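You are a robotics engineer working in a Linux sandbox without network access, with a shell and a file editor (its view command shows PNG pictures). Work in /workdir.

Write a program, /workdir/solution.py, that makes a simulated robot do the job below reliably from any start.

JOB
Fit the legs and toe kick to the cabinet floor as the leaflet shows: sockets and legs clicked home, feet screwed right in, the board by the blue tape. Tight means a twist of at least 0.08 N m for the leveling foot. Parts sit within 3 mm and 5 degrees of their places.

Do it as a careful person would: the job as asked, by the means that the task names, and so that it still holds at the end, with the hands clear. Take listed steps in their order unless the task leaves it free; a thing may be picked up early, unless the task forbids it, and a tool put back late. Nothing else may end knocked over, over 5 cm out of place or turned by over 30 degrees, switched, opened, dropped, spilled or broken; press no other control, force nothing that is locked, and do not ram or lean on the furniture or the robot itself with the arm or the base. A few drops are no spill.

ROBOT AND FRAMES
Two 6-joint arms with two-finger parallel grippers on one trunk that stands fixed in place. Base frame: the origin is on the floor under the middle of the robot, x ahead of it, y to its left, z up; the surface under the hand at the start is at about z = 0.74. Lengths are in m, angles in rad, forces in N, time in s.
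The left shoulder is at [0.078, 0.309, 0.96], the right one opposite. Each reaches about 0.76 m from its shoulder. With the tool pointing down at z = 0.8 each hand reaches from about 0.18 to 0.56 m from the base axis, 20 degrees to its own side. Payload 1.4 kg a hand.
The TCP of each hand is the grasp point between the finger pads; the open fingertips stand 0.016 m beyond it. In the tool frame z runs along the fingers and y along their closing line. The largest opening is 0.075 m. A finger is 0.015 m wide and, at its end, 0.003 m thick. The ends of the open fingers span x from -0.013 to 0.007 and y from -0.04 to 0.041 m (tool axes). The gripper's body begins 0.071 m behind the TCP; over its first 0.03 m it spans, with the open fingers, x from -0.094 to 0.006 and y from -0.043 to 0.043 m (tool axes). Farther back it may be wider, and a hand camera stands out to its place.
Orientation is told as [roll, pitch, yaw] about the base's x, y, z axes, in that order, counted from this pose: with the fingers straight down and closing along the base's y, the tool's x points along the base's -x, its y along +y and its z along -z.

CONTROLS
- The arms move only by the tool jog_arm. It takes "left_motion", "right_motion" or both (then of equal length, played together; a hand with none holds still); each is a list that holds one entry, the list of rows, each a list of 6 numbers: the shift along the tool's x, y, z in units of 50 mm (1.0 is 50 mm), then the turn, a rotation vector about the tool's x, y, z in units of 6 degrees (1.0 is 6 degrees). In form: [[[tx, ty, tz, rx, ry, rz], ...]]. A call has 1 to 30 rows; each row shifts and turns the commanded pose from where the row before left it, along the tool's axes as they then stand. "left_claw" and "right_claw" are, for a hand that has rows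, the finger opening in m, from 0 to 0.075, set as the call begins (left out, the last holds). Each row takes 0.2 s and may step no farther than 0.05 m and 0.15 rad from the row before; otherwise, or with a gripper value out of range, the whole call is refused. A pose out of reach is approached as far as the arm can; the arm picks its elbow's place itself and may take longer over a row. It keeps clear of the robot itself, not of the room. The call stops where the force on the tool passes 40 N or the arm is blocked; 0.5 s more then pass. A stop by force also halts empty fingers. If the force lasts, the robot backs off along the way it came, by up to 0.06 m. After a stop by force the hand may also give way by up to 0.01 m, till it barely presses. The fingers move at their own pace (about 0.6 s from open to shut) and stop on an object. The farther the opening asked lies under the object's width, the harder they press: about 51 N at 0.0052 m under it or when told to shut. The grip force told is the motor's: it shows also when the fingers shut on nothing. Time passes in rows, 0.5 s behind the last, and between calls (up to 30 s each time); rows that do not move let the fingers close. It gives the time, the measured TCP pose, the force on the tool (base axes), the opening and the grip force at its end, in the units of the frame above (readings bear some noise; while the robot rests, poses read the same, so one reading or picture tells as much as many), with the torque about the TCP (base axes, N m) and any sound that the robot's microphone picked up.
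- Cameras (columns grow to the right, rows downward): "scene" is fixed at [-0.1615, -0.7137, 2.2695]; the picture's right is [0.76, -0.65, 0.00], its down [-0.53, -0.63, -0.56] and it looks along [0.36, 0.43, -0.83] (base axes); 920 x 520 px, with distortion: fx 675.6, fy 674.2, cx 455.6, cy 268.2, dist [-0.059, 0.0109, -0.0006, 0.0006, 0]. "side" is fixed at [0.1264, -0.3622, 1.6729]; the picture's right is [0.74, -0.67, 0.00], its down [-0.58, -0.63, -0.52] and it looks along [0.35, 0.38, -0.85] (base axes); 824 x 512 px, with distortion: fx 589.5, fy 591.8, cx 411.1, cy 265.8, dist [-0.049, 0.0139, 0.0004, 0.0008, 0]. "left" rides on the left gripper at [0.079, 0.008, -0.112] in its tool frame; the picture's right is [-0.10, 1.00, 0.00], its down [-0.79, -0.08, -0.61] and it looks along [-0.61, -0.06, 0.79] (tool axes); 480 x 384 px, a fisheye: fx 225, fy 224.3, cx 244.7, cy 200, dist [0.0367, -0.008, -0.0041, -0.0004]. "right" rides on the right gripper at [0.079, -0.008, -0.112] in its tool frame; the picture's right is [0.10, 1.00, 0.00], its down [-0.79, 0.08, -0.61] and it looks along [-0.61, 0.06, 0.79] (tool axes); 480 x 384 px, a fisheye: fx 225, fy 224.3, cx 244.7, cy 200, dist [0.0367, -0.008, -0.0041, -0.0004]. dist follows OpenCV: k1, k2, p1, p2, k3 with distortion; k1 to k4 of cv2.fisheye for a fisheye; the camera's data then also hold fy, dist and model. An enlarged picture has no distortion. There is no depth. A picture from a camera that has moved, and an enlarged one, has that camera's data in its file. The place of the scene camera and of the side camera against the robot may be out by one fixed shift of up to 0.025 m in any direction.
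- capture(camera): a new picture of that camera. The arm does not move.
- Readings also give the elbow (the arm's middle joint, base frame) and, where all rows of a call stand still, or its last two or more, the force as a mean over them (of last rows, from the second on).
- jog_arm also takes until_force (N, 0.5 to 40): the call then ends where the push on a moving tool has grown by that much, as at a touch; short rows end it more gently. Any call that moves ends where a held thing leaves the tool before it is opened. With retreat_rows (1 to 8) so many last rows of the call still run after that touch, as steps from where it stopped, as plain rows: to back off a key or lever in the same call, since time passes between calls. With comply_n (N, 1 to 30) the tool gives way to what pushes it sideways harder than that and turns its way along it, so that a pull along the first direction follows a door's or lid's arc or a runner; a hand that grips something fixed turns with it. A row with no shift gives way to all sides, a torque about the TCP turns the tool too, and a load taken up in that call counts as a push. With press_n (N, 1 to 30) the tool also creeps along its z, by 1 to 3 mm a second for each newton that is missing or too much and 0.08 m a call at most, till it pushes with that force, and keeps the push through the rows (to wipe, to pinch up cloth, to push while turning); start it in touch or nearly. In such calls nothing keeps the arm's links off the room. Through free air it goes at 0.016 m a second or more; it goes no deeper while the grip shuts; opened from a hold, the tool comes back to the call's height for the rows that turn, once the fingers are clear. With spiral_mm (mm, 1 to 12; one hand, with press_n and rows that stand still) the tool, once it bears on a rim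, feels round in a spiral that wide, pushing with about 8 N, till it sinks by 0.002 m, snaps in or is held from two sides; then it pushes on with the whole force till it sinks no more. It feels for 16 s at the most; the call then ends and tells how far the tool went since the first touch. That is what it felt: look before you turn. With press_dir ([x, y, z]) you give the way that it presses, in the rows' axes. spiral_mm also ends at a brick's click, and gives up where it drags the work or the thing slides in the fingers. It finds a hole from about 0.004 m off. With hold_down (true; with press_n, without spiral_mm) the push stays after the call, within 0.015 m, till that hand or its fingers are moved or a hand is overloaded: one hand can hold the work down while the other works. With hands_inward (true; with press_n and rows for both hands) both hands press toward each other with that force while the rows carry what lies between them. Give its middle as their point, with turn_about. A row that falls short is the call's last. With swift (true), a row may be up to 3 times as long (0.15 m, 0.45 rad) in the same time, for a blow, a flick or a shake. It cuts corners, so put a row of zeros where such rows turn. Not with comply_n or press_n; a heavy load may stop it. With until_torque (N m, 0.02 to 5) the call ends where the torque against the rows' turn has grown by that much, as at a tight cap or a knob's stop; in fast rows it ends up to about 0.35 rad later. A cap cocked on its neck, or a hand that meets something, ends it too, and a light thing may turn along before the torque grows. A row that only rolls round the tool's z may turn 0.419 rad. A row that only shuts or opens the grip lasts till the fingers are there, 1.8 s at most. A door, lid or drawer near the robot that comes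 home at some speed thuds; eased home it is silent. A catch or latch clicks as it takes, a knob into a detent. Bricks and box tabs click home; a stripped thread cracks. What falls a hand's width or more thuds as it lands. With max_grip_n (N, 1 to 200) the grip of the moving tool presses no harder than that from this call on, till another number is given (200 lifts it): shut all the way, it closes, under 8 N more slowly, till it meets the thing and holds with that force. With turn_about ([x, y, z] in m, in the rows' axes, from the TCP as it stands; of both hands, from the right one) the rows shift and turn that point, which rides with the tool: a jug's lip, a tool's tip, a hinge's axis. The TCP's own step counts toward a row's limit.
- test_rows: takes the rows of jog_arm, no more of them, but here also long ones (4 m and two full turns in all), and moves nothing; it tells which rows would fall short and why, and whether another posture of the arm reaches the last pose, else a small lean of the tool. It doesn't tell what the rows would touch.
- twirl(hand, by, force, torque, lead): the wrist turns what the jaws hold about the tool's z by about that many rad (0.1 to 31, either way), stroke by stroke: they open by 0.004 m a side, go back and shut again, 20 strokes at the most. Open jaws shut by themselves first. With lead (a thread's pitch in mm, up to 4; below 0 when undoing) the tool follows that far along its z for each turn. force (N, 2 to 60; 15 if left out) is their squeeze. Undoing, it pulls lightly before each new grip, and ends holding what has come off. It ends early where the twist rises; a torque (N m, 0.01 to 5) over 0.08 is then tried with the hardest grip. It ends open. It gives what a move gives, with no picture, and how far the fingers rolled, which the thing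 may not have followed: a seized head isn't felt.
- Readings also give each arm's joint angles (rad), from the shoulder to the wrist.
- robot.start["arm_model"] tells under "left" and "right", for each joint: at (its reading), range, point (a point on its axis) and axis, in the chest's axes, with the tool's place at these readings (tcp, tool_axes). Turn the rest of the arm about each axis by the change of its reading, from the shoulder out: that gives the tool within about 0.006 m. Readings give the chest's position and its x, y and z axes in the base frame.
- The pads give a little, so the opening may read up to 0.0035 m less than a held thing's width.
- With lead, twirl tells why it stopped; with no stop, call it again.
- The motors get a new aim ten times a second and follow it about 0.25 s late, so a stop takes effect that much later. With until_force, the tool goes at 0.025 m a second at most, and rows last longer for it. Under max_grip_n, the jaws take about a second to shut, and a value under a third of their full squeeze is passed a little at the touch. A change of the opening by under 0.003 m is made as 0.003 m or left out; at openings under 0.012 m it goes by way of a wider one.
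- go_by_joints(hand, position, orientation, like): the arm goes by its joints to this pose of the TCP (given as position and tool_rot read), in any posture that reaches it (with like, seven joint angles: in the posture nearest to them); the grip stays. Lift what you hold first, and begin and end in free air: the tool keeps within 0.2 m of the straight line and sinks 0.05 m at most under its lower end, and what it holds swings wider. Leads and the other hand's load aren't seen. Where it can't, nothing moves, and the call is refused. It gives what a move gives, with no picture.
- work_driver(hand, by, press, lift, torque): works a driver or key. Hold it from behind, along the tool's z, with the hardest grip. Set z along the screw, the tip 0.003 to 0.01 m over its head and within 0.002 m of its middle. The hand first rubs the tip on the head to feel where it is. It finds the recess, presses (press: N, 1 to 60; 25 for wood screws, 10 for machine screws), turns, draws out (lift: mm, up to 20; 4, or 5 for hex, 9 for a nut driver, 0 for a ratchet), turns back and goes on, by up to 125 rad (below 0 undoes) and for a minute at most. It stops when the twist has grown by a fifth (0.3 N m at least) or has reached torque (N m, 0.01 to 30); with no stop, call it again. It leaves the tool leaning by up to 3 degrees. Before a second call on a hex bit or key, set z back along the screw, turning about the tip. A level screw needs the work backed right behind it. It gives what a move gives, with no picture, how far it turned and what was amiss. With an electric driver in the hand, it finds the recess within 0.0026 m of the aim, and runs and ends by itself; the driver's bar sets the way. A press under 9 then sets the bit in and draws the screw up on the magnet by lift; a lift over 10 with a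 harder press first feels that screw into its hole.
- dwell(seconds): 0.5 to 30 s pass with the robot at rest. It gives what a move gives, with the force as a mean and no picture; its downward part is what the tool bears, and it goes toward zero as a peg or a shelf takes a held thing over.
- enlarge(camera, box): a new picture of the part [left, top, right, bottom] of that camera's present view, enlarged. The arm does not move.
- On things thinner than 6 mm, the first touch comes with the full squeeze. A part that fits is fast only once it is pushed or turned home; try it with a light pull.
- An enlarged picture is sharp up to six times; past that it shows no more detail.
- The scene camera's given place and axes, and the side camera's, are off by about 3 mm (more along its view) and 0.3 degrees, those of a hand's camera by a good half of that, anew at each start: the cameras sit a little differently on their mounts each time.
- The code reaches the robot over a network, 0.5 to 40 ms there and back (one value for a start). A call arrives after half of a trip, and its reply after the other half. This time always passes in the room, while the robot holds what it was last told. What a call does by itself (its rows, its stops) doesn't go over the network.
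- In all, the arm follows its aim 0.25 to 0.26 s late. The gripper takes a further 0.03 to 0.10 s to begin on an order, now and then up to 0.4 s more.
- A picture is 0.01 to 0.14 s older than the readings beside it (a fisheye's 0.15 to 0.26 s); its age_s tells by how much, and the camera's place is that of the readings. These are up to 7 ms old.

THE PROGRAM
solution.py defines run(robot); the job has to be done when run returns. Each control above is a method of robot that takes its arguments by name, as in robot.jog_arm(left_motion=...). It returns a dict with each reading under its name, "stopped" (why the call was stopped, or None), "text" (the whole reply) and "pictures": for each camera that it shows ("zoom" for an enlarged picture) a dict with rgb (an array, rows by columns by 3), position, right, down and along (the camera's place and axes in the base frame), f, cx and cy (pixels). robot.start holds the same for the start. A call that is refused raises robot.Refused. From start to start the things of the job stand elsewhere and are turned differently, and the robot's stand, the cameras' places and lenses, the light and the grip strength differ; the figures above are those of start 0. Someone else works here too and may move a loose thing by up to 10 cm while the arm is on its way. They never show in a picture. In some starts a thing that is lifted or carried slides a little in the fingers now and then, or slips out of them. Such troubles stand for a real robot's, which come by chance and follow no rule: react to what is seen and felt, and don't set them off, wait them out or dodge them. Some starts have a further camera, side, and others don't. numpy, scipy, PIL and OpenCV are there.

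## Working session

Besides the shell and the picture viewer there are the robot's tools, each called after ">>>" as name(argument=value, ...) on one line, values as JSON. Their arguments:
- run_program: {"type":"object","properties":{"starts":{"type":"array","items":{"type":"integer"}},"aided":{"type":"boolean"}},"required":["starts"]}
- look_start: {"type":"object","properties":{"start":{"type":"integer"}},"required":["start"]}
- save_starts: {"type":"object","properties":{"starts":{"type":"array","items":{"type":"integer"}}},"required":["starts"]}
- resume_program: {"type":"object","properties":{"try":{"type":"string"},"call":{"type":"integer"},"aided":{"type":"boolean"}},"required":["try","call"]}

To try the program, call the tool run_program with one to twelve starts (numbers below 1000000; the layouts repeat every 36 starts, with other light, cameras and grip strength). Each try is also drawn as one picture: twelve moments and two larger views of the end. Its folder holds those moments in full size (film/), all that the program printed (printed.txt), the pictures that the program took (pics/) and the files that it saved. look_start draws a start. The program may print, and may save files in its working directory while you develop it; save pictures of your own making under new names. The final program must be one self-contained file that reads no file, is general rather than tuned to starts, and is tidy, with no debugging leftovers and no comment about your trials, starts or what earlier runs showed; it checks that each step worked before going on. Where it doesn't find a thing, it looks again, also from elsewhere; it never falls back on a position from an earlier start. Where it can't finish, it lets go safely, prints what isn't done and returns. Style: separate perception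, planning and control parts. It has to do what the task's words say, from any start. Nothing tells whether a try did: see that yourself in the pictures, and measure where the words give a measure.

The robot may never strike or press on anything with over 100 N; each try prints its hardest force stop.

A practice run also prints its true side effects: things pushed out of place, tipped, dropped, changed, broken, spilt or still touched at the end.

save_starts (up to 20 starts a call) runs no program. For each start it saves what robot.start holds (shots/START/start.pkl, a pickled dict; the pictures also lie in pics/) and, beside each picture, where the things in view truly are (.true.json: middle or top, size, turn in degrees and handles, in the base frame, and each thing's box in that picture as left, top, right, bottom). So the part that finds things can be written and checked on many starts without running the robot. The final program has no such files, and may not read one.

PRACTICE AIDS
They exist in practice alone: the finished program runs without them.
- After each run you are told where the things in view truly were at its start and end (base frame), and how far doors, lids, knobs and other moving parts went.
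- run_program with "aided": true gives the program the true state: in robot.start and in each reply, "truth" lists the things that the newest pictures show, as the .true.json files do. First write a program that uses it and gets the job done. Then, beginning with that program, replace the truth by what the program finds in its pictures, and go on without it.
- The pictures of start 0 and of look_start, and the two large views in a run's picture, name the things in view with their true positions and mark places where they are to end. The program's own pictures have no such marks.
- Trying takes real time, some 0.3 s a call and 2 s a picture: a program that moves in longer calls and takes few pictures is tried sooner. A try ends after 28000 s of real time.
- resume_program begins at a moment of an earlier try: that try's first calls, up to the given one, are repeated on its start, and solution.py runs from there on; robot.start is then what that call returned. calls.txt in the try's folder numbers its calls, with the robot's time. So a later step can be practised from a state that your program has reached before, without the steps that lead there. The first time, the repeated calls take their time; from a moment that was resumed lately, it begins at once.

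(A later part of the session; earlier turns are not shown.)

```bash
cd /workdir; cat src/b_see.py
```

```text
# ======================================================================================
# Perception
# ======================================================================================

BLUENESS = np.array([-1, 0, 1])  # weights of the logarithms of red, green and blue


def picture_pose(picture):
    """The pose of a picture's camera, as the robot reads it."""
    pose = shift(*picture["position"])
    pose[:3, :3] = Rotation.from_matrix(np.c_[picture["right"], picture["down"], picture["along"]]).as_matrix()
    return pose


class View:
    """A picture from a hand camera; mount is the camera's pose in the tool frame."""

    def __init__(self, picture, linkage, mount, opening):
        self.linkage, self.mount = linkage, mount
        self.joints = linkage.backward(picture_pose(picture) @ inverse(mount))
        self.rgb = np.asarray(picture["rgb"], np.float32)
        self.log = np.log(self.rgb + 10)
        self.focal = np.array([picture["f"], picture.get("fy") or picture["f"]])
        self.centre = np.array([picture["cx"], picture["cy"]])
        self.fisheye = picture["dist"] if picture.get("model") == "fisheye" else None
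        self.size = np.array(self.rgb.shape[1::-1])
        self.update_pose()
        self.open = self._open_pixels(opening)

    def update_pose(self):
        self.pose = self.linkage.camera_pose(self.joints, self.mount)

    @property
    def eye(self):
        return place_of(self.pose)

    def _bent(self, angle):
        return angle * np.polyval([*self.fisheye[::-1], 1.0], angle ** 2)

    def pixels_of(self, local):
        if self.fisheye is None:
            return self.centre + self.focal * local[..., :2] / np.maximum(local[..., 2:], 1e-3)
        off_axis = np.hypot(local[..., 0], local[..., 1]) + 1e-12
        angle = np.minimum(np.arctan2(off_axis, local[..., 2]), 1.5)
        return self.centre + self.focal * local[..., :2] * (self._bent(angle) / off_axis)[..., None]

    def project(self, points):
        return self.pixels_of((points - self.eye) @ self.pose[:3, :3])

    def on_plane(self, pixels, height):
        """Where the rays of these pixels meet a level plane."""
        flat = (np.asarray(pixels, float) - self.centre) / self.focal
        if self.fisheye is not None:
            angles = np.linspace(0, 1.5, 150)
            flat = unit(flat) * np.tan(np.interp(np.linalg.norm(flat, axis=-1, keepdims=True), self._bent(angles), angles))
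        rays = np.concatenate([flat, np.ones_like(flat[..., :1])], -1) @ self.pose[:3, :3].T
        return self.eye + rays * (height - self.eye[2]) / np.minimum(rays[..., 2:], -1e-3)

    def scale(self, point):
        """Pixels per metre at a point."""
        return self.focal[0] / np.linalg.norm(point - self.eye)

    def fill(self, mask, pixels, value):
        hull = cv2.convexHull(np.clip(pixels, -4000, 4000).round().astype(np.int32))
        cv2.fillConvexPoly(mask, hull, value)

    def _open_pixels(self, opening):
        """Mask of the pixels that show neither the robot's hand nor the rim of the lens."""
        mask = np.zeros(self.rgb.shape[:2], np.uint8)
        mask[3:-3, 3:-3] = 1
        if self.fisheye is not None:
            mask &= cv2.circle(np.zeros_like(mask), tuple(int(c) for c in self.centre), int(1.1 * self.focal[0]), 1, -1)
        bodies = [HAND_BODY.corners()]
        for side, outline in itertools.product((-1, 1), (FINGER[:4], FINGER[2:6], FINGER[4:])):
            x, z, thickness = outline.T
            bodies.append(np.vstack([np.c_[x, side * (opening / 2 + out), z] for out in (0 * x, thickness)]))
        for corners in bodies:
            padded = (corners[:, None] + 2.5 * MM * np.vstack([np.eye(3), -np.eye(3)])).reshape(-1, 3)
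            spans = (corners[:, None] + corners[None]).reshape(-1, 3) / 2
            self.fill(mask, self.pixels_of(apply(inverse(self.mount), np.vstack([padded, spans]))), 0)
        return mask.astype(np.float32)

    def meets(self, points, thing, margin):
        """The multiple of the way to each point at which the sight meets a thing, swollen by the margin."""
        rays, entries = points - self.eye, np.full(len(points), np.inf)
        near = np.linalg.norm(np.cross(unit(rays), thing.middle - self.eye), axis=1) < thing.shape.radius + 2 * margin
        if near.any():
            entries[near] = thing.shape.entry(apply(inverse(thing.pose), self.eye), rays[near] @ thing.pose[:3, :3], -margin)
        return entries

    def shows(self, points, others=(), tints=np.zeros((1, 3))):
        """Which points are in the picture, not hidden by the hand or the others, and not seen against like tints."""
        seen = sample(self.open, self.project(points)) > 0.5
        for thing in others:
            alike = (unit(tints) @ unit(thing.shape.tints).T).max(1).min() > 0.85
            seen &= self.meets(points, thing, 1 * MM) > (9.0 if alike else 0.985)
        return seen


def sample(image, pixels):
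    """Image values at an array of pixel places; zero outside the image."""
    if pixels.size == 0:
        return np.zeros(pixels.shape[:-1] + image.shape[2:])
    grid = pixels.reshape(-1, pixels.shape[-2] if pixels.ndim > 1 else 1, 2).astype(np.float32)
    return cv2.remap(image, grid, None, cv2.INTER_LINEAR).reshape(pixels.shape[:-1] + image.shape[2:])


class Outline:
    """The edges of a shape that a view should show, and how they move in it when the shape moves."""

    def __init__(self, view, shape, pose, others=()):
        eye = apply(inverse(pose), view.eye)
        edges = np.vstack([shape.edges] + [self._flanks(solid, eye, shape.spacing) for solid in shape.solids if solid.round])
        rays = edges[:, :3] - eye
        if shape.flat:
            side = edges[:, 2] * (np.cross(edges[:, 3:], UP) * rays).sum(1) * view.focal[0] / (rays ** 2).sum(1)
            seen = (edges[:, 2] == 0) | (side > 3)  # a lower edge shows where the side over it is some pixels wide
        else:
            seen = shape.entry(eye, rays, 0.3 * MM) > 1
        seen &= np.linalg.norm(np.cross(edges[:, 3:], unit(rays)), axis=1) > 0.2
        self.expected = np.count_nonzero(seen)
        seen &= view.shows(apply(pose, edges[:, :3]), others, shape.tints)
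        edges, rays = edges[seen], rays[seen]
        across = np.cross(edges[:, 3:], UP) if shape.flat else unit(np.cross(edges[:, 3:], rays))
        if shape.flat:
            self.border = np.ones(len(edges), bool)
        else:
            ahead, behind = (np.isfinite(shape.entry(eye, rays + side * 1.2 * MM * across)) for side in (1, -1))
            self.border = ahead != behind
            across[ahead & ~behind] *= -1
        face = apply(pose, PANEL_FACE if shape is PANEL else PANEL_FACE[:0])
        self.face_hues = sample(view.log, view.project(face[view.shows(face, others)])) @ BLUENESS
        self.view, self.shape = view, shape
        self.points, self.tangents, self.across = edges[:, :3], edges[:, 3:], across
        self.move_to(pose)

    @staticmethod
    def _flanks(solid, eye, spacing):
        """The two lines along which the sight grazes a cylinder."""
        radius, (bottom, top) = solid.half[0] / MM, (solid.middle[2] + np.array([-1, 1]) * solid.half[2]) / MM
        spread = np.arccos(min(1.0, solid.half[0] / (np.hypot(*eye[:2]) + 1e-9)))
        feet = [radius * np.array([np.cos(a), np.sin(a)]) for a in np.arctan2(eye[1], eye[0]) + np.array([-spread, spread])]
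        return np.vstack([line((*foot, bottom), (*foot, top), spacing) for foot in feet])[:None if spread > 0.2 else 0]

    def move_to(self, pose):
        """Project the edges anew; flow tells how their pixels follow a twist about the shape's middle."""
        points, rotation = apply(pose, self.points), pose[:3, :3]
        self.pixels = self.view.project(points)
        slope = np.stack([self.view.project(points + 1e-5 * axis) - self.pixels for axis in np.eye(3)], -1) / 1e-5
        tangents = unit(np.einsum("nij,nj->ni", slope, self.tangents @ rotation.T))
        self.normals = tangents[:, ::-1] * [1, -1]
        self.normals *= np.sign(np.einsum("ni,nij,nj->n", self.normals, slope, self.across @ rotation.T))[:, None]
        levers = points - apply(pose, self.shape.middle)
        self.flow = np.concatenate([slope, np.cross(levers[:, None], slope)], -1)
        self.normal_flow = np.einsum("ni,nij->nj", self.normals, self.flow)
        self.scale = self.view.scale(apply(pose, self.shape.middle))

    @cached_property
    def tinted(self):
        return self.view.log @ self.shape.tints.T

    def contrasts(self, twists):
        """The mean contrast along the border after each twist, taken over a width that suits their spread."""
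        used, view = np.flatnonzero(self.border), self.view
        used = used[::1 + len(used) // 160]
        reaches = np.maximum(np.array([1.3, self.shape.spacing * (4.8 if self.shape.flat else 1.6)]) * MM * self.scale, [1.5, 2.0])
        reach = np.clip(0.7 * np.sqrt(np.mean((twists @ self.normal_flow[used].T) ** 2)), *reaches)
        image = np.atleast_3d(cv2.blur(self.tinted, (2 * int(0.7 * reach) + 1,) * 2))
        pixels = self.pixels[used] + (twists @ self.flow[used].reshape(-1, 6).T).reshape(len(twists), -1, 2)
        inner, outer = pixels - reach * self.normals[used], pixels + reach * self.normals[used]
        contrast = np.tanh(1.3 * (sample(image, inner) - sample(image, outer)).max(-1))
        return (contrast * sample(view.open, inner) * sample(view.open, outer)).mean(1)


def outlines_in(looks, shape, pose):
    """A shape's outline in each view that shows enough of it. Looks are views, each with the things that may hide it there."""
    outlines = (Outline(view, shape, pose, others) for view, others in looks.items())
    return [outline for outline in outlines if np.count_nonzero(outline.border) >= 10]


@dataclass
class Sighting:
    pose: np.ndarray
    covariance: np.ndarray
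    match: float  # share of the edges in view, or of the border alone, that the picture bears out
    detail: float  # that share of all those edges
    in_view: float  # share of the edges that nothing hides

    def good(self, match=0.55, in_view=0.25):
        return self.match >= match and self.in_view >= in_view


def doubt(millimetres, degrees, frame=np.eye(4)):
    """Covariance of a twist from its standard deviations along and about a frame's axes."""
    axes = np.kron(np.eye(2), frame[:3, :3])
    sizes = np.r_[np.broadcast_to(millimetres, 3) * MM, np.broadcast_to(degrees, 3) * DEG]
    return axes @ np.diag(sizes ** 2) @ axes.T


def search(looks, shape, pose, covariance, rounds=7, count=500):
    """Coarse pose: draw poses round the guess and close in on those whose border has the most contrast."""
    outlines, random = outlines_in(looks, shape, pose), np.random.default_rng(0)
    information, spread, total, best = inverse(covariance), 2.0 * covariance, np.zeros(6), 0.0
    for _ in range(rounds if outlines else 0):
        twists = random.standard_normal((count, 6)) @ np.linalg.cholesky(spread).T
        twists[0] = 0
        scores = np.mean([outline.contrasts(twists) for outline in outlines], 0)
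        order = np.argsort(0.004 * np.einsum("ni,ij,nj->n", twists + total, information, twists + total) - scores)
        elite = twists[order[:count // 16]]
        step, best = elite[:len(elite) // 3].mean(0), scores[order[0]]
        spread = 1.3 * (elite - step).T @ (elite - step) / len(elite) + 0.04 * spread
        pose, total = moved(pose, step, apply(pose, shape.middle)), total + step
        for outline in outlines:
            outline.move_to(pose)
    return pose, float(best)


def find_edges(outline, reach):
    """Offset along each normal to the best edge within reach, and how clear that edge is."""
    steps = np.arange(-reach - 3, reach + 3.01, 0.5)
    colours = sample(outline.view.rgb, outline.pixels[:, None] + steps[:, None] * outline.normals[:, None]) + 10
    light = colours ** 1.6
    slope = np.linalg.norm(gaussian_filter1d(light, 1.6, axis=1, order=1), axis=2)
    change = gaussian_filter1d(np.log(colours), 1.6, axis=1, order=1) * 5
    contrast = np.where(outline.border[:, None], outline.shape.contrast(-change), 1.2 * np.linalg.norm(change, axis=2))
    peaks = np.zeros(slope.shape, bool)
    peaks[:, 1:-1] = (slope[:, 1:-1] >= slope[:, :-2]) & (slope[:, 1:-1] > slope[:, 2:])
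    if len(outline.face_hues) > 5:  # the panel's top edges have its white behind them, and not the wood that lies beside it
        white = np.log(colours) @ BLUENESS > np.percentile(outline.face_hues, 80) - 0.19
        peaks &= np.roll(white, 5, axis=1) | (outline.points[:, 2:] < 0)
    merit = peaks * (np.abs(steps) <= reach) * np.clip(contrast, 0, 0.8) * (1 - 0.5 * (steps / reach) ** 2)
    rows, best = np.arange(len(merit)), np.clip(merit.argmax(1), 1, len(steps) - 2)
    before, at, after = (slope[rows, best + k] for k in (-1, 0, 1))
    offsets = steps[best] + 0.25 * np.clip((before - after) / np.minimum(before - 2 * at + after, -1e-6), -1, 1)
    return offsets, np.clip((merit[rows, best] - 0.08) / 0.2, 0, 1)


def refine(looks, shape, pose, guess, covariance):
    """Exact pose: fit the shape's edges to those of the pictures, starting near them."""
    information, centred = inverse(covariance), shift(*shape.middle)

    def edges(outline, width):
        """For each point: its offset from the picture's edge and its flow, both in grains; its clearness, its weight and its kind."""
        grain = max(0.6, shape.grain * outline.scale)
        offsets, clear = find_edges(outline, round(2 * width * grain) + 1)
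        trust = clear * np.where(outline.border, 1, 0.6) / (1 + clear.sum() / (40 if shape.flat else 12))  # neighbouring points err alike
        return offsets / grain, outline.normal_flow / grain, clear, trust, outline.points[:, 2] == 0 if shape.flat else outline.border

    for width in (4.0, 2.5, 1.6, 1.0, 1.0):
        outlines = outlines_in(looks, shape, pose)
        if not outlines:
            return Sighting(guess, covariance, 0.0, 0.0, 0.0)
        offsets, flow, clear, trust, plain = map(np.concatenate, zip(*(edges(outline, width) for outline in outlines)))
        strayed, twist = twist_between(guess @ centred, pose @ centred), np.zeros(6)
        for _ in range(4):
            weights = trust / (1 + ((offsets - flow @ twist) / width) ** 2) ** 2
            normal = flow.T @ (flow * weights[:, None]) + information
            twist = np.linalg.solve(normal, flow.T @ (weights * offsets) - information @ strayed)
        pose = moved(pose, twist, apply(pose, shape.middle))
    hits, expected = (np.abs(offsets - flow @ twist) < 1.6) & (clear > 0.4), sum(outline.expected for outline in outlines)
    return Sighting(pose, inverse(normal), max(hits[plain].sum() / max(plain.sum(), 1), hits.mean()), hits.mean(), len(hits) / expected)


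def locate(looks, shape, guess, covariance):
    """Where a thing is that should be near the guess."""
    starts = [search(looks, shape, guess, covariance)[0], guess]
    sightings = [refine(looks, shape, starts[0], guess, covariance)]
    if sightings[0].detail < 0.97 if shape.flat else sightings[0].match < 0.85:
        starts[0] = search(looks, shape, guess, 2 * covariance, rounds=9, count=1200)[0]
        sightings += [refine(looks, shape, start, guess, covariance) for start in starts]
    return max(sightings, key=lambda sighting: (sighting.match + sighting.detail) * min(sighting.in_view, 0.5) ** 0.3)


def locate_board(looks, guess, covariance):
    """Like locate; but since some of the board's long edges fit in many places, a middling fit is tried anew from round about."""
    best, random = locate(looks, BOARD, guess, covariance), np.random.default_rng(0)
    for twist in random.multivariate_normal(np.zeros(6), 2 * covariance, 6):
        if best.match < 0.85:
            start = search(looks, BOARD, moved(guess, twist, apply(guess, BOARD.middle)), covariance, rounds=9)[0]
            other = refine(looks, BOARD, start, guess, covariance)
            best = other if other.match > best.match + 0.05 else best
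    return best


def carried(lever):
    """The matrix that takes a twist about one point to the same twist about a point that lies the lever away."""
    matrix = np.eye(6)
    matrix[:3, 3:] = np.cross(np.eye(3), lever).T
    return matrix


def pivot_doubt(lever, millimetres, degrees, frame=np.eye(4)):
    """Covariance of a thing's twist when it may shift, and turn about a pivot from which it lies the lever away."""
    return carried(lever) @ doubt(millimetres, degrees, frame) @ carried(lever).T


def camera_doubt(view, point, millimetres, degrees):
    """Covariance of a thing's seeming twist about a point, when the camera's own pose is in doubt."""
    return pivot_doubt(point - view.eye, millimetres, degrees)


def from_above(view, image, xs, ys, height):
    """The image laid out on a level grid, and the mask of the cells that the view shows."""
    pixels = view.project(np.stack(np.broadcast_arrays(xs[None], ys[:, None], height), -1))
    return sample(image, pixels), sample(view.open, pixels)


def guess_panel(view, count=4):
    """The likeliest poses of a bright oblong with a blue strip on it."""
    cell = 6 * MM
    xs, ys = np.arange(-0.05, 0.95, cell), np.arange(-0.6, 0.8, cell)
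    log, shown = from_above(view, view.log, xs, ys, PANEL_Z)
    bright, blue = log[..., 2], log[..., 2] - log[..., 0]
    bright = np.tanh(3 * (bright - np.percentile(bright[shown > 0], 95) + 0.4)) * shown
    blue = np.tanh(3 * np.maximum(blue - np.median(blue[bright > 0.5]) - 0.2, 0)) * shown
    grid = np.stack(np.meshgrid(*[np.arange(-48, 49) * cell] * 2, [0.0]), -1)[:, :, 0]
    found = []
    for yaw in np.arange(0, 360, 4) * DEG:
        x, y, _ = np.moveaxis(apply(turn("z", -yaw), grid), -1, 0) / MM
        outside = np.maximum(np.abs(x) - 205, np.abs(y) - 135)
        strip = (np.abs(x) < 100) & (np.abs(y - 86) < 16)
        inner, outer = (outside < 0) & (outside > -36), (outside > 0) & (outside < 36)
        score = (cv2.filter2D(bright.astype(np.float32), -1, (inner / inner.sum() - outer / outer.sum()).astype(np.float32))
                 + cv2.filter2D(blue.astype(np.float32), -1, (strip / strip.sum()).astype(np.float32)))
        row, column = np.unravel_index(score.argmax(), score.shape)
        found.append((score.max(), shift(xs[column], ys[row], PANEL_Z) @ turn("z", yaw)))
    return [pose for _, pose in sorted(found, key=lambda item: -item[0])[:3 * count:3]]


def blobs(view, shape, middle, span, known):
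    """Places within span of the middle where something of a shape's colour stands out, the clearest first."""
    cell, height = 4 * MM, TABLE_Z + 22 * MM
    xs, ys = (np.arange(centre - span, centre + span, cell) for centre in middle[:2])
    cells = np.stack(np.broadcast_arrays(xs[None], ys[:, None], height), -1).reshape(-1, 3)
    tinted, weight = from_above(view, view.log @ (shape.tints[0] if shape is CLIP else shape.tints.mean(0)), xs, ys, height)
    for thing in known:
        weight *= np.isinf(view.meets(cells, thing, 4 * MM)).reshape(weight.shape)

    def mean(size):
        return cv2.GaussianBlur(tinted * weight, (0, 0), size / cell) / (cv2.GaussianBlur(weight, (0, 0), size / cell) + 0.05)

    response = (mean(13 * MM) - mean(45 * MM)) * cv2.GaussianBlur(weight, (0, 0), 8 * MM / cell)
    rows, columns = np.nonzero((response > 0.2) & (response == cv2.dilate(response, np.ones((9, 9)))))
    order = np.argsort(-response[rows, columns])
    return [np.array([xs[column], ys[row], height]) for row, column in zip(rows[order], columns[order])]


def identify(view, shapes, spot, support, others, least=0.62):
    """Which of the shapes rests near the spot, and how; None if none of them matches that well."""
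    found, aim_doubt = [], camera_doubt(view, spot, 3, 0.6)
    for shape, rest in [(shape, rest) for shape in shapes for rest in shape.rests]:
        tilt = lean_of(rest)
        count = 1 if shape.round and abs(np.sin(tilt)) < 0.1 else 8
        guesses = [shape.resting(spot, support, rest, k * (1 if shape is LEG else 2) * np.pi / count) for k in range(count)]
        doubts = [aim_doubt + doubt((spread, spread, 1), (1.5, 1.5, 18)) for spread in ((12, 4) if count == 1 else (12,))]
        trials = [(*search({view: others}, shape, guess, unsure, count=300 + 600 // count), guess)
                  for guess, unsure in itertools.product(guesses, doubts)]
        for pose, score, guess in sorted(trials, key=lambda trial: -trial[1])[:2]:
            if score > 0.3:
                guess = moved(guess, twist_between(guess, pose) * [1, 1, 0, 0, 0, 1])
                sighting = refine({view: others}, shape, pose, guess, aim_doubt + doubt((6, 6, 1), (2, 2, 10)))
                likely = 0.15 * (tilt == 0 and shape.round) - 0.1 * (tilt > 3)
                if sighting.match > 0.5 and has_colour(view, shape, sighting.pose, others):
                    found.append((sighting.match + 0.5 * sighting.detail + likely, sighting, shape))
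    _, sighting, shape = max(found, key=lambda item: item[0], default=(0, None, None))
    return Thing(shape, sighting.pose, shape is not LEG) if found and sighting.good(max(least, 1.42 - sighting.in_view), 0.55) else None


def identify_askew(view, shapes, spot, support, others, least=0.75):
    """The like for a part that leans on something, in any attitude at all."""
    found, aim_doubt = [], camera_doubt(view, spot, 3, 0.6)
    for shape in shapes:
        guesses = [shape.resting(spot, support, turn("y", tilt * DEG) @ turn("z", spin * DEG), yaw * DEG)
                   for tilt in range(15, 180, 30) for yaw in np.linspace(0, 360, 3 + int(9 * np.sin(tilt * DEG)), endpoint=False)
                   for spin in range(0, 360, 360 if shape.round else 45)]
        trials = [search({view: others}, shape, guess, aim_doubt + doubt((10, 10, 3), 12), count=250) for guess in guesses]
        for pose, _ in sorted(trials, key=lambda trial: -trial[1])[:12]:
            sighting = locate({view: others}, shape, pose, doubt(4, 8))
            if sighting.good(least, 0.6) and has_colour(view, shape, sighting.pose, others):
                found.append((sighting.match + sighting.detail, Thing(shape, sighting.pose, shape is not LEG)))
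    return max(found, key=lambda item: item[0], default=(0, None))[1]


def has_colour(view, shape, pose, others):
    """Whether the inside of a shape's outline has that shape's colour, nearly all the way round."""
    outline = Outline(view, shape, pose, others)
    if np.count_nonzero(outline.border) < 10:
        return False
    pixels, across = outline.pixels[outline.border], outline.normals[outline.border] * 2 * MM * view.scale(place_of(pose))
    change = sample(view.log, pixels - across) - sample(view.log, pixels + across)
    least, usual = np.percentile(shape.contrast(change), [25, 50])
    brighter, on_wood = np.median(change.mean(1)), np.median(change[:, 2] - change[:, 0]) > 0.15
    if shape is FOOT:
        return least > (0.45 if on_wood else 0.25) and usual < 3 and (-0.3 if on_wood else -0.75) < brighter < 0.6
    return least > 0.28 and usual > 0.45 and (shape is CLIP or brighter < -0.22)


def tell_ends(view, leg, others):
    """Settle which way round a leg is, if the view shows whether one of its ends is open."""
    upper = apply(inverse(leg.pose), view.eye)[2] > 40 * MM
    end = (leg.pose if upper else leg.pose @ LEG_FLIPPED) @ shift(0, 0, 80 * MM)
    bore = apply(end, np.vstack([circle(radius, 0, 12)[:, :3] for radius in (3, 6, 8.5)]))
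    rim = apply(end, circle(13.3, 0, 24)[:, :3])
    if unit(view.eye - place_of(end)) @ end[:3, 2] > 0.25 and view.shows(np.vstack([bore, rim]), others).mean() > 0.9:
        grey = view.log.mean(2)
        depth = np.median(sample(grey, view.project(rim))) - np.percentile(sample(grey, view.project(bore)), 30)
        if depth > 0.3 or abs(depth) < 0.12:
            leg.pose = leg.pose if upper == (depth > 0.3) else leg.pose @ LEG_FLIPPED
            leg.ends_known = True


def find_channel(view, home, others):
    """The pose of a fitted clip that may be turned any way from its home; None if its channel is hidden."""
    look, trials = {view: [*others, Thing(CLIP_RING, home)]}, []

    def unsure(pose):
        return pivot_doubt(pose[:3, :3] @ CLIP_CHANNEL.middle, 1.0, (0.3, 0.3, 8))

    for guess in home @ turn("z", np.arange(0, 360, 20) * DEG):
        pose, score = search(look, CLIP_CHANNEL, guess, unsure(guess), rounds=5, count=160)
        trials.append(((score - 0.3) * np.count_nonzero(Outline(view, CLIP_CHANNEL, pose, look[view]).border), pose))
    likely = [home] + [pose for _, pose in sorted(trials, key=lambda trial: -trial[0])[:3]]
    best = max((refine(look, CLIP_CHANNEL, pose, pose, unsure(pose)) for pose in likely),
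               key=lambda sighting: (sighting.match + sighting.detail) * min(sighting.in_view, 0.5) ** 0.3)
    if not best.good(0.45, 0.3):
        return None
    guess = home @ turn("z", yaw_of(inverse(home) @ best.pose))
    whole = locate({view: others}, FITTED_CLIP, guess, pivot_doubt(guess[:3, :3] @ CLIP.middle, (1.2, 1.2, 0.6), (0.3, 0.3, 4)))
    return whole.pose if whole.good(0.5, 0.05) else guess


def calibrate(panel_pose, looks):
    """Fit the arms' errors and the panel's pose to (view, sighting of the panel) pairs; returns that pose."""
    linkages = list(dict.fromkeys(view.linkage for view, _ in looks))
    seen = []
    for view, sighting in looks:
        lever = carried(place_of(sighting.pose) - place_of(view.linkage.true_pose(view.joints)))
        play = lever @ view.linkage.jacobian(view.joints) * 0.15 * DEG
        weight = inverse(np.linalg.cholesky(sighting.covariance + play @ play.T + doubt(0.5, 0.05)))
        seen.append((view, inverse(view.pose) @ sighting.pose, weight))

    def panel_at(values):
        return shift(values[0], values[1], 0) @ level(panel_pose, PANEL_Z) @ turn("z", values[2])

    def misses(values):
        for linkage, errors in zip(linkages, values[3:].reshape(len(linkages), -1)):
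            linkage.errors = errors * Linkage.ERROR_SIZE
        usual = [place_of(linkage.true_pose(Linkage.USUAL) - linkage.forward(Linkage.USUAL)) / (5 * MM) for linkage in linkages]
        return np.concatenate([values[3:]] + usual + [
            weight @ twist_between(panel_at(values), view.linkage.camera_pose(view.joints, view.mount) @ local)
            for view, local, weight in seen])

    start = np.concatenate([np.zeros(3)] + [linkage.errors / Linkage.ERROR_SIZE for linkage in linkages])
    best = least_squares(misses, start, loss="cauchy", f_scale=3.0, x_scale="jac", max_nfev=25).x
    misses(best)
    for (view, sighting), (_, local, _) in zip(looks, seen):
        view.update_pose()
        sighting.pose = view.pose @ local
    return panel_at(best)


def find_strips(panel, sockets, feet):
    """The poses of the two strips beside the panel: one along the line that most sockets stand on, the other under some feet."""
    spots = [apply(inverse(panel.pose), thing.middle)[:2] for thing in sockets if lean_of(thing.pose) < 0.1]
    most, strips = 0, []
    for first, second in itertools.permutations([spot for spot in spots if abs(spot[0]) < 0.3], 2):
        along = unit(second - first)
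        votes = sum(abs((spot - first) @ [along[1], -along[0]]) < 4 * MM for spot in spots)
        if along[1] > np.cos(9 * DEG) and votes > most:
            middle = first + along * (25 * MM - first[1])
            strip = level(panel.pose @ shift(*middle) @ turn("z", -np.arcsin(along[0])), TABLE_Z)
            spans = [span for foot in feet if abs((span := apply(inverse(strip), foot.middle)[0]) - STRIP_SPAN) < 9 * MM]
            most, strips = votes, [strip, strip @ shift(np.mean([STRIP_SPAN, *spans, *spans]))]
    return strips
```

```bash
cd /workdir; cat src/e_job.py
```

```text
# How far off a board in the hand may be, in millimetres and degrees: as it is, and when it may have slid in the fingers.
HELD_BOARD, SHIFTED_BOARD = ((2.5, 1.8, 2.5), (1.5, 1.2, 0.8)), ((10, 1.8, 8), (1.5, 4, 0.8))


class Scout:
    """Moves the arms through free air and keeps the world model true with their cameras."""

    # Spots to look at, in the panel's frame, and the kinds of part that are laid out there.
    PART_SPOTS = [((x, y), shapes) for x, shapes in ((-0.33, (SOCKET, LEG)), (0.35, (FOOT, CLIP))) for y in (-0.04, 0.18)]
    # Looks that show an arm's errors: place along the panel, distance, and bearing, slant and roll in degrees.
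    TRIAL_LOOKS = [(0.05, 0.42, 0, 30, 0), (0.1, 0.33, 35, 25, -35), (0.1, 0.33, -35, 25, 35), (0.12, 0.3, 0, 55, 0),
                   (0.1, 0.3, 20, 10, 70), (0.1, 0.3, -20, 10, -70), (0.14, 0.26, 0, 15, 0), (0.24, 0.3, 0, 35, 0)]

    def __init__(self, world, arms, planner):
        self.world, self.arms, self.planner = world, arms, planner

    def park(self, arm):
        """Bring an arm to its place of rest; returns whether it got there."""
        return np.abs(arm.joints - PARKED).max() < 0.1 or arm.travel(*self.planner.route(arm, PARKED, arm.width))

    def go(self, arm, joints, claw=None, alone=True, exact=True):
        """Bring an arm to these joint angles, or near them; the other one first gets out of the way."""
        if self.world.panel:
            self.world.move_panel(level(self.world.panel.pose, PANEL_Z))
        for other in self.arms:
            if alone and other is not arm and not other.load and not self.park(other):
                self.park(arm)
                self.park(other)
        if claw == 0 and min(self.planner.clearance(arm, arm.joints[None], width)[0] for width in (arm.width, claw)) > 15 * MM:
            arm.play([], claw, rest=4)  # so that the way can be planned for shut fingers
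        if not arm.travel(*self.planner.route(arm, joints, max(arm.width, claw or 0)), claw) and exact:
            raise Setback(f"the {arm.side} arm fell short of its goal")

    def look_at(self, point, distance, arms=None, alone=True, **wishes):
        """Bring the best placed free hand's camera to bear on a point; returns the arm and its view, or None twice."""
        choices = [(*self.planner.viewpoint(arm, point, distance, alone=alone, **wishes), arm) for arm in arms or self.arms if not arm.load]
        _, joints, arm = min(choices, key=lambda choice: choice[0])
        if joints is None:
            return None, None
        self.go(arm, joints, WIDEST, alone, exact=False)
        return arm, arm.view()

    def post_watcher(self, arm, point, distance, slant, hiders=(), across=False):
        """Have the other hand's camera look along the panel, or across it, at a point where this arm works; returns that other arm."""
        watcher = next(other for other in self.arms if other is not arm)
        outward, (along, sight) = point - watcher.linkage.base, self.world.panel.pose[:3, :2].T
        sight = sight if across else along * np.sign(along @ (arm.linkage.base - watcher.linkage.base))
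        hiders = [*hiders, *arm.body()] + [thing for thing in self.world.things() if thing.shape in (BOARD, LEAFLET, FOOT)]
        bearing = np.clip(wrap(np.arctan2(sight[1], sight[0]) - np.arctan2(outward[1], outward[0])), -60 * DEG, 60 * DEG)
        if not self.look_at(point, distance, [watcher], False, bearing=bearing, slant=slant, hiders=hiders)[1]:
            raise Setback(f"the {watcher.side} hand finds no place from which to watch")
        return watcher

    def on_panel(self, x, y, z=0.0):
        return apply(self.world.panel.pose, np.array([x, y, z]))

    # ---------------------------------------------------------------- the panel

    def find_panel(self):
        """Look over the table until the panel shows; returns the view and the sighting."""
        for slant, spot, arm in itertools.product((25, 40), [(0.42, 0.15), (0.42, -0.05), (0.42, 0.35)], self.arms):
            view = None if arm.load else self.look_at(np.r_[spot, PANEL_Z], 0.5, [arm], slant=slant * DEG)[1]
            if view:
                sightings = [locate({view: []}, PANEL, guess, camera_doubt(view, place_of(guess), 15, 3) + doubt(8, 1.5))
                             for guess in guess_panel(view)]
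                best = max(sightings, key=lambda sighting: sighting.match * sighting.in_view)
                if best.good(0.6 if self.world.fitted else 0.7, 0.45):
                    return view, best
        raise Setback("the cabinet floor is not to be seen")

    def learn_arms(self):
        """Find the panel, and learn from looks at it where each hand truly is."""
        looks = [self.find_panel()]
        panel = self.world.panel = Thing(PANEL, calibrate(looks[0][1].pose, looks))
        self.guard_leaflet(panel.pose @ shift(0, 0.16, 0))
        for arm in sorted(self.arms, key=lambda arm: arm.linkage is not looks[0][0].linkage):
            side = np.sign(apply(inverse(panel.pose), arm.linkage.base)[0])
            for along, distance, *angles in self.TRIAL_LOOKS:
                wishes = dict(zip(("bearing", "slant", "roll"), np.array(angles) * DEG))
                view = self.look_at(self.on_panel(side * along, 0), distance, [arm], **wishes)[1]
                if view:
                    known = sum(seen.linkage is arm.linkage for seen, _ in looks)
                    unsure = camera_doubt(view, place_of(panel.pose), *((18, 4), (12, 2.5), (7, 1.5))[min(known, 2)])
                    sighting = locate({view: []}, PANEL, panel.pose, unsure)
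                    if sighting.good(0.7, 0.3):
                        looks.append((view, sighting))
                        panel.pose = calibrate(panel.pose, looks)
            if sum(view.linkage is arm.linkage for view, _ in looks) < 3:
                raise Setback(f"the {arm.side} hand has too poor a view of the cabinet floor")

    def check_panel(self):
        """Look whether the panel has been moved, with the hands kept high."""
        with self.world.hands_over(0.12):
            arm, view = self.look_at(place_of(self.world.panel.pose), 0.42)
            if not view or not self.match_panel(arm, view):
                self.world.move_panel(self.find_panel()[1].pose)

    def in_the_way(self, arm, without=()):
        """The things that may hide something from an arm's camera."""
        for other in self.arms:
            if other.load:
                other.load.thing.pose = other.pose @ other.load.seat
        things = self.world.things() + [other.load.thing for other in self.arms if other.load]
        things += [part for other in self.arms if other is not arm for part in other.body()]
        return [thing for thing in things if thing not in without and thing.shape not in (PANEL, RACK, LEAFLET)]

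    def match_panel(self, arm, view):
        """Set the panel, with all that is fitted to it, where this view shows it; returns the sighting, or None."""
        guess, others = self.world.panel.pose, self.in_the_way(arm)
        for slide in (3, 14):
            unsure = camera_doubt(view, place_of(guess), 4, 0.8) + doubt((slide, slide, 0.1), (0.1, 0.1, slide / 4))
            sighting = locate({view: others}, PANEL, guess, unsure)
            if sighting.good(0.62, 0.08):
                self.world.move_panel(sighting.pose)
                return sighting
        return None

    def sight_panel(self, arm, view):
        sighting = self.match_panel(arm, view)
        if not sighting:
            raise Setback("the cabinet floor is not where it was")
        return sighting

    # ---------------------------------------------------------------- the board and the leaflet

    def guard_leaflet(self, board_pose):
        """Keep the hands out of all the room behind the board in which the leaflet may stand."""
        self.world.fixtures = [thing for thing in self.world.fixtures if thing.shape is not LEAFLET] + [
            Thing(LEAFLET, level(board_pose, TABLE_Z) @ shift(x, 0.045, 0) @ LEAFLET_LEAN) for x in (-0.1, 0.1)]

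    def find_board(self, touched=False):
        """Look for the board behind the panel. One that has been touched may be in its clips or on the panel too, or stand askew."""
        known = [(inverse(self.world.panel.pose) @ thing.pose)[:2, 3] for thing in self.world.at_hand(BOARD)]
        self.world.loose = [thing for thing in self.world.loose if thing.shape is not BOARD]
        free, spots = doubt((25, 18, 1), (0.7, 0.3, 5)), [*known, *itertools.product((0, -0.08, 0.08), (0.2, 0.16, 0.25, 0.3))]
        guesses = [(shift(x, y, TABLE_Z - PANEL_Z), free) for x, y in spots if y > 0.135]
        if touched:
            in_clips = inverse(self.world.panel.pose) @ self.world.home(BOARD, None) @ turn("x", -5 * DEG)
            guesses[1:1] = [(in_clips, pivot_doubt(BOARD.middle, (12, 1, 1), (4, 0.3, 0.3))), (np.eye(4), free)]
            guesses += [(shift(0, y, -10 * MM), doubt((25, 18, 6), (8, 2, 5))) for y in (0.15, 0.19)]
        for distance, slant in ((0.42, 35), (0.5, 50), (0.35, 20)):
            arm, view = self.look_at(self.on_panel(0, 0.17), distance, slant=slant * DEG)
            if view and self.match_panel(arm, view):
                look, best = self.panel_look(arm, view), None
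                for guess, unsure in guesses:
                    sighting = locate_board(look, guess, unsure)
                    best = sighting if sighting.good(best.match + 0.02 if best else 0.62, 0.25) else best
                    if best and best.match > 0.85:
                        break
                if best:
                    board = Thing(BOARD, self.world.panel.pose @ best.pose)
                    self.world.loose.append(board)
                    if touched:
                        self.watch_board(arm)
                        closer = locate_board(self.board_looks(arm), best.pose, best.covariance + doubt((3, 4, 1), (3, 0.3, 1)))
                        best = closer if closer.good(0.6, 0.05) else best
                    self.world.move_panel(level(self.world.panel.pose, PANEL_Z))
                    board.pose = self.world.panel.pose @ best.pose
                    return board
        raise Setback("the board is not to be seen")

    def find_leaflet(self, board):
        frame = level(board.pose, TABLE_Z)
        self.guard_leaflet(frame)
        view = self.look_at(apply(frame, np.array([0, 0.14, 0.15])), 0.55, slant=65 * DEG)[1]
        if view:
            unsure = doubt((18, 15, 2), (1.5, 0.4, 4), frame)
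            guesses = frame @ shift(np.arange(-0.16, 0.17, 0.04), 0.06, 0) @ LEAFLET_LEAN
            best = max((locate({view: [board]}, LEAFLET, guess, unsure) for guess in guesses),
                       key=lambda sighting: sighting.match * sighting.in_view ** 0.3)
            if best.good(0.55, 0.25):
                self.world.fixtures = [thing for thing in self.world.fixtures if thing.shape is not LEAFLET] + [Thing(LEAFLET, best.pose)]

    # ---------------------------------------------------------------- the small parts

    def survey(self):
        """Find everything that is laid out on the table."""
        self.world.loose, self.world.panel_origin = [], place_of(self.world.panel.pose)
        self.find_leaflet(self.find_board())
        for spot, shapes in self.PART_SPOTS:
            self.look_over(self.on_panel(*spot), shapes)
        strips = find_strips(self.world.panel, self.world.at_hand(SOCKET), self.world.at_hand(FOOT))
        self.world.fixtures += [Thing(RACK, strip) for strip in strips]
        self.find_missing()
        self.world.ground = TABLE_Z

    def missing(self):
        held = [arm.load.thing.shape for arm in self.arms if arm.load]
        return [shape for shape in (SOCKET, LEG, FOOT, CLIP) if self.world.missing(shape) > held.count(shape)]

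    def find_missing(self, rounds=2):
        """Look for parts that are not accounted for: where one was last seen, then everywhere, and again from other sides."""
        near, self.world.last_seen = self.world.last_seen, None
        spots = [self.on_panel(x, y) for (x, y), _ in self.PART_SPOTS] + [self.on_panel(x, y) for x in (-0.12, 0.12) for y in (-0.04, 0.18)]
        if near is not None:
            spots = [np.r_[near[:2], PANEL_Z]] + sorted(spots, key=lambda spot: np.linalg.norm(spot - near))
        with self.world.hands_over(0.08):
            for attempt, spot in itertools.product(range(rounds), spots):
                if self.missing():
                    bearing, slant = self.planner.random.uniform((-50, -10), (50, 45)) if attempt else (0, 22)
                    for thing in self.look_over(spot, self.missing(), attempt > 0, bearing=bearing * DEG, slant=slant * DEG):
                        self.confirm(thing, -np.sign(bearing))
        self.world.last_seen = None

    def confirm(self, thing, sense):
        """Look at a find from other sides, and strike it off unless it is borne out: it may be a blot, or lie far below the table."""
        for bearing in (sense or 1) * np.array([35, -35]) * DEG:
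            arm, view = self.look_at(thing.middle, 0.28, bearing=bearing, slant=35 * DEG)
            with suppress(Setback):
                return view and self.sight(arm, thing)
            if thing not in self.world.loose:
                return None
        return self.world.lose(thing)

    def look_into(self, shape, hole):
        """See whether a part that was lost over its place stands in it."""
        home, near = self.world.home(shape, hole), self.world.last_seen
        if not self.world.missing(shape) or near is not None and np.linalg.norm((near - place_of(home))[:2]) > 60 * MM:
            return
        arm, view = self.look_at(apply(home, shape.middle), 0.3, slant=45 * DEG)
        if view:
            self.sight_panel(arm, view)
            guess, others = self.world.home(shape, hole) @ shift(0, 0, 6 * MM), self.in_the_way(arm)
            zoom = arm.view(apply(guess, shape.middle), shape.radius + 30 * MM)
            sighting = locate({zoom: others}, shape, guess, doubt((1.5, 1.5, 5), (3, 3, 12)))
            if sighting.good(0.7, 0.25) and has_colour(zoom, shape, sighting.pose, others):
                self.world.loose.append(Thing(shape, sighting.pose))

    def look_over(self, spot, shapes, thorough=False, **wishes):
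        """Enlarge each blot of the right colour round a spot; note and return the parts that are found, if thorough unlikely ones too."""
        (arm, view), finds = self.look_at(spot, 0.36, **wishes), []
        for group in ((SOCKET, LEG), (FOOT,), (CLIP,)) if view else ():
            tried = []
            while len(tried) < 12 and set(group) & set(shapes) & set(self.missing()):
                others = self.in_the_way(arm)
                known = others + [thing for thing in self.world.fixtures if thing.shape is LEAFLET and CLIP not in group]
                seeds = [seed for seed in blobs(view, group[0], spot, 0.25, known)
                         if self.on_table(seed) and all(np.linalg.norm(seed - old) > 18 * MM for old in tried)]
                if not seeds:
                    break
                tried.append(seeds[0])
                support = self.world.support(seeds[0])
                seed = view.on_plane(view.project(seeds[0]), support + 22 * MM)
                zoom = arm.view(seed, 0.085)
                thing = identify(zoom, group, seed, support, others, 0.55 if thorough else 0.62)
                if thorough and not thing:
                    thing = identify_askew(zoom, set(group) & set(self.missing()), seed, support, others)
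                new = thing and all(np.linalg.norm(thing.middle - other.middle) > 25 * MM for other in others)
                if new and thing.shape in self.missing() and (thorough or not self.world.misleading(thing.middle)):
                    self.world.loose.append(thing)
                    finds.append(thing)
                    if not thing.ends_known:
                        tell_ends(zoom, thing, others)
        return finds

    def on_table(self, point):
        x, y, _ = apply(inverse(self.world.panel.pose), point)
        return -0.56 < x < 0.62 and -0.26 < y < 0.44

    def sight(self, arm, thing, again=False):
        """Measure a loose thing anew, with less doubt if that is done again. If it is gone, strike it off."""
        shape, others, millimetres = thing.shape, self.in_the_way(arm, [thing]), 2.0 if again else 4.0
        view = arm.view(thing.middle, shape.radius + 25 * MM)
        unsure = camera_doubt(view, thing.middle, millimetres, 0.6) + doubt((millimetres, millimetres, 0.5), (0.6, 0.6, millimetres))
        sighting = locate({view: others}, shape, thing.pose, unsure)
        if sighting.match < 0.7 and (not again or sighting.match < 0.5):
            clues, least = (view, [shape], thing.middle, self.world.support(thing.middle), others), sighting.match + 0.15
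            if other := identify(*clues, least) or identify_askew(*clues, max(least, 0.7)):
                self.world.let_downs.append(thing.middle)
                thing.pose, thing.ends_known = other.pose, other.ends_known
                if self.world.misleading(thing.middle):
                    self.world.lose(thing)
                raise Setback(f"a {shape.name} lies otherwise than it seemed")
        strayed = np.linalg.norm(apply(sighting.pose, shape.middle) - thing.middle) > 12 * MM
        if not sighting.good(0.65 if strayed else 0.5, 0.1) or strayed and not has_colour(view, shape, sighting.pose, others):
            self.world.lose(thing)
            self.world.let_downs.append(thing.middle)
            raise Setback(f"a {shape.name} is not where it was")
        thing.pose = sighting.pose
        if not thing.ends_known:
            tell_ends(view, thing, others)

    def learn_ends(self, leg):
        """Look along a leg until it shows which of its ends is open."""
        axis = leg.pose[:3, 2]
        for aside, slant in itertools.product((0, 25, -25), (50, 35, 65)):
            if not leg.ends_known:
                arm = min(self.arms, key=lambda arm: np.linalg.norm(leg.middle - arm.linkage.base))
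                bearing = wrap(2 * (np.arctan2(axis[1], axis[0]) - np.arctan2(*(leg.middle - arm.linkage.base)[1::-1]))) / 2
                if self.look_at(leg.middle, 0.26, [arm], bearing=bearing + aside * DEG, slant=slant * DEG)[1]:
                    self.sight(arm, leg)

    # ---------------------------------------------------------------- the work in hand

    def sight_load(self, arm, margin, view=None):
        """Measure how the held part sits between the fingers; returns whether the view shows it.

        It keeps its seat unless another one fits the picture better by the margin.
        """
        load, shape = arm.load, arm.load.thing.shape
        others, guess = self.in_the_way(arm, [load.thing]), arm.pose @ load.seat
        view = view or arm.view(load.thing.middle, shape.radius + 15 * MM)

        def unsure(slide):
            spin = doubt(0.1, (0.1, 0.1, 4 * slide), guess)
            return doubt((2.5 * slide, min(1.5, 3 * slide), 2.5 * slide), (slide, 4 * slide, slide), arm.pose) + spin

        best = refine({view: others}, shape, guess, guess, unsure(0.12 if margin else 0.6))
        if margin:
            best.pose = guess
        for slide, lead in ((1, margin + 0.04), (3.5, max(margin, 0.25))):
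            if best.match + best.detail + lead < 1.95:
                other = locate({view: others}, shape, guess, unsure(slide))
                leap = np.linalg.norm(apply(other.pose, shape.middle) - apply(guess, shape.middle))
                if other.match + other.detail > max(best.match + best.detail + lead, 1.25) and (leap < 13 * MM or not margin):
                    best = other
        if best.good(0.55, 0.08):
            load.seat, load.thing.pose = inverse(arm.pose) @ best.pose, best.pose
        return best.good(0.55, 0.08)

    def sight_fitted(self, arm, view, thing, lean=1.0, rise=0.3, spin=0.1):
        """Measure a fitted part, which may lean about its hole, stand high or be turned by so many degrees and millimetres."""
        unsure = pivot_doubt((thing.middle - place_of(self.world.panel.pose)) * UP, (1, 1, rise), (lean, lean, spin)) + doubt(0.5, 0.05)
        sighting = locate({view: self.in_the_way(arm, [thing])}, thing.shape, thing.pose, unsure)
        if sighting.good(0.5, 0.05):
            thing.pose = sighting.pose
        return sighting

    def gauge(self, arm, hole, lean):
        """Measure the held part and what is to take it, which may lean by so many degrees; returns the part's home."""
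        shape = arm.load.thing.shape
        panel = self.sight_panel(arm, arm.view())
        home = self.world.home(shape, hole)
        top, bottom = apply(arm.load.thing.pose, 2 * shape.middle[2] * UP), apply(home, (DEPTH[shape] - 20 * MM) * UP)
        zoom = arm.view((top + bottom) / 2, np.linalg.norm(top - bottom) / 2 + 35 * MM)
        self.sight_load(arm, 0.4, zoom)
        if shape is SOCKET:
            closer = refine({zoom: self.in_the_way(arm)}, PANEL, panel.pose, panel.pose, panel.covariance)
            if closer.good(0.6, 0):
                self.world.move_panel(closer.pose)
            return self.world.home(shape, hole)
        receiver = self.world.fitted[RECEIVER[shape], hole]
        receiver.pose = self.world.home(receiver.shape, hole)
        sighting = self.sight_fitted(arm, zoom, receiver, lean)
        if sighting.in_view > 0.35 and sighting.match < 0.35:
            raise Setback(f"the {receiver.shape.name} that is to take the {shape.name} is not where it should be")
        home = home @ turn("z", CLIP_LEAD)
        return spun_like(receiver.pose @ shift(0, 0, HOME_HEIGHT[shape] - HOME_HEIGHT[receiver.shape]), home)

    def height_of_fitted(self, arm, shape, hole, rise=3.0):
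        """Measure a part in its place; returns how far it stands over its home, or None if it is not seen there."""
        thing = self.world.fitted[shape, hole]
        self.sight_panel(arm, arm.view())
        before = thing.pose
        if not self.sight_fitted(arm, arm.view(thing.middle, shape.radius + 25 * MM), thing, 1.2, rise, 3.0).good(0.5, 0.05):
            return None
        if shape.round:
            thing.pose = spun_like(thing.pose, before)
        return apply(inverse(self.world.home(shape, hole)), thing.middle)[2] - shape.middle[2]

    def check_clicked(self):
        """After a pop, look which of the parts that were clicked in has come out."""
        for arm in self.arms:
            arm.pops = 0
        for hole in HOLES:
            shape = next((shape for shape in (LEG, SOCKET) if (shape, hole) in self.world.fitted), None)
            if shape is None or (FOOT, hole) in self.world.fitted:
                continue
            if arm := self.look_at(self.world.fitted[shape, hole].middle, 0.3, slant=45 * DEG)[0]:
                height = self.height_of_fitted(arm, shape, hole)
                if height is None or height > 2.5 * MM:
                    self.world.unfit(shape, hole)

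    def clip_turn(self, watcher, hole):
        """The clockwise angle that takes a fitted clip to its home; None if its channel is hidden."""
        self.sight_panel(watcher, watcher.view())
        clip, home = self.world.fitted[CLIP, hole], self.world.home(CLIP, hole)
        zoom = watcher.view(apply(home, CLIP.middle), 75 * MM)
        pose = find_channel(zoom, home, self.in_the_way(watcher, [clip]))
        if pose is None:
            return None
        clip.pose = pose
        return yaw_of(inverse(home) @ pose)

    # ---------------------------------------------------------------- the board at its place

    def watch_board(self, arm, face=False):
        """Have the other hand's camera watch the board from its end, or else look at its face."""
        self.post_watcher(arm, self.on_panel(0, 0.11, 0.04 + 0.07 * face), 0.5, 55 * DEG, across=face)

    def panel_look(self, arm, view):
        """Move a view into the panel's frame; returns it with the things that may hide the board in it."""
        frame = inverse(self.world.panel.pose)
        view.pose = frame @ view.pose
        return {view: [Thing(thing.shape, frame @ thing.pose) for thing in self.in_the_way(arm) if thing.shape is not BOARD]}

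    def board_looks(self, arm, all_round=False):
        """Views of the board in the panel's frame: the other hand's, from where it is or from all round, and this hand's own."""
        watcher, looks = next(other for other in self.arms if other is not arm), {}
        for face in (True, False) if all_round else (False,):
            with suppress(Setback):
                if all_round:
                    self.watch_board(arm, face)
                panel, view = self.world.panel.pose, watcher.view(self.on_panel(0, 0.06, 0.03), 0.27)
                self.sight_panel(watcher, view)
                looks |= self.panel_look(watcher, view)
                self.world.move_panel(panel)
        if not looks:
            raise Setback(f"the {watcher.side} hand has no view of the board")
        view = arm.view()
        self.match_panel(arm, view)
        return looks | self.panel_look(arm, view)

    def gauge_held_board(self, arm, anew=False):
        """Measure the held board, which lies flat between the pads but may have slid on them; returns its home."""
        load, looks = arm.load, self.board_looks(arm, anew)
        tool, seat = inverse(self.world.panel.pose) @ arm.pose, load.seat
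        seat = moved(seat, np.r_[0, 0, 0, turn_between(seat[:3, 1], np.array([0, np.sign(seat[1, 1]), 0]))], np.zeros(3))
        guess, best = tool @ shift(0, -seat[1, 3], 0) @ seat, None
        for sizes in (SHIFTED_BOARD,) if anew else (HELD_BOARD, SHIFTED_BOARD):
            sighting = locate_board(looks, guess, pivot_doubt(apply(guess, BOARD.middle) - place_of(tool), *sizes, guess))
            best = sighting if sighting.good(best.match + 0.1 if best else 0.48, 0.05) else best
            if best and best.match > 0.72:
                break
        if not best:
            raise Setback("the board in the hand can't be made out")
        load.seat, load.thing.pose = inverse(tool) @ best.pose, self.world.panel.pose @ best.pose
        return self.world.home(BOARD, None)

    def gauge_left_board(self, arm, board, all_round=False):
        """Measure the board that has been let go in its channels; returns the twist by which it is off its home, or None."""
        looks, middle = self.board_looks(arm, all_round), shift(*BOARD.middle)
        home = inverse(self.world.panel.pose) @ self.world.home(BOARD, None)
        unsure = pivot_doubt(BOARD.middle, (6 if all_round else 2.5, 0.8, 0.7), (3, 0.2, 0.2))
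        best = max((locate_board(looks, home @ shift(0, 0.5 * MM, 0) @ turn("x", -lean * DEG), unsure) for lean in (2, 9)),
                   key=lambda sighting: sighting.match)
        if not best.good(0.52, 0.05):
            return None
        board.pose = self.world.panel.pose @ best.pose
        return twist_between(home @ middle, best.pose @ middle)

    def inspect_board(self, board):
        """Bring both cameras to bear on the board in its channels, and measure it; from a second place if need be."""
        for distance, slant in ((0.3, 30), (0.4, 45)):
            arm = self.look_at(self.on_panel(0, 0.09, 0.04), distance, slant=slant * DEG)[0]
            if arm and (miss := self.gauge_left_board(arm, board, all_round=True)) is not None:
                return miss
        return None
```

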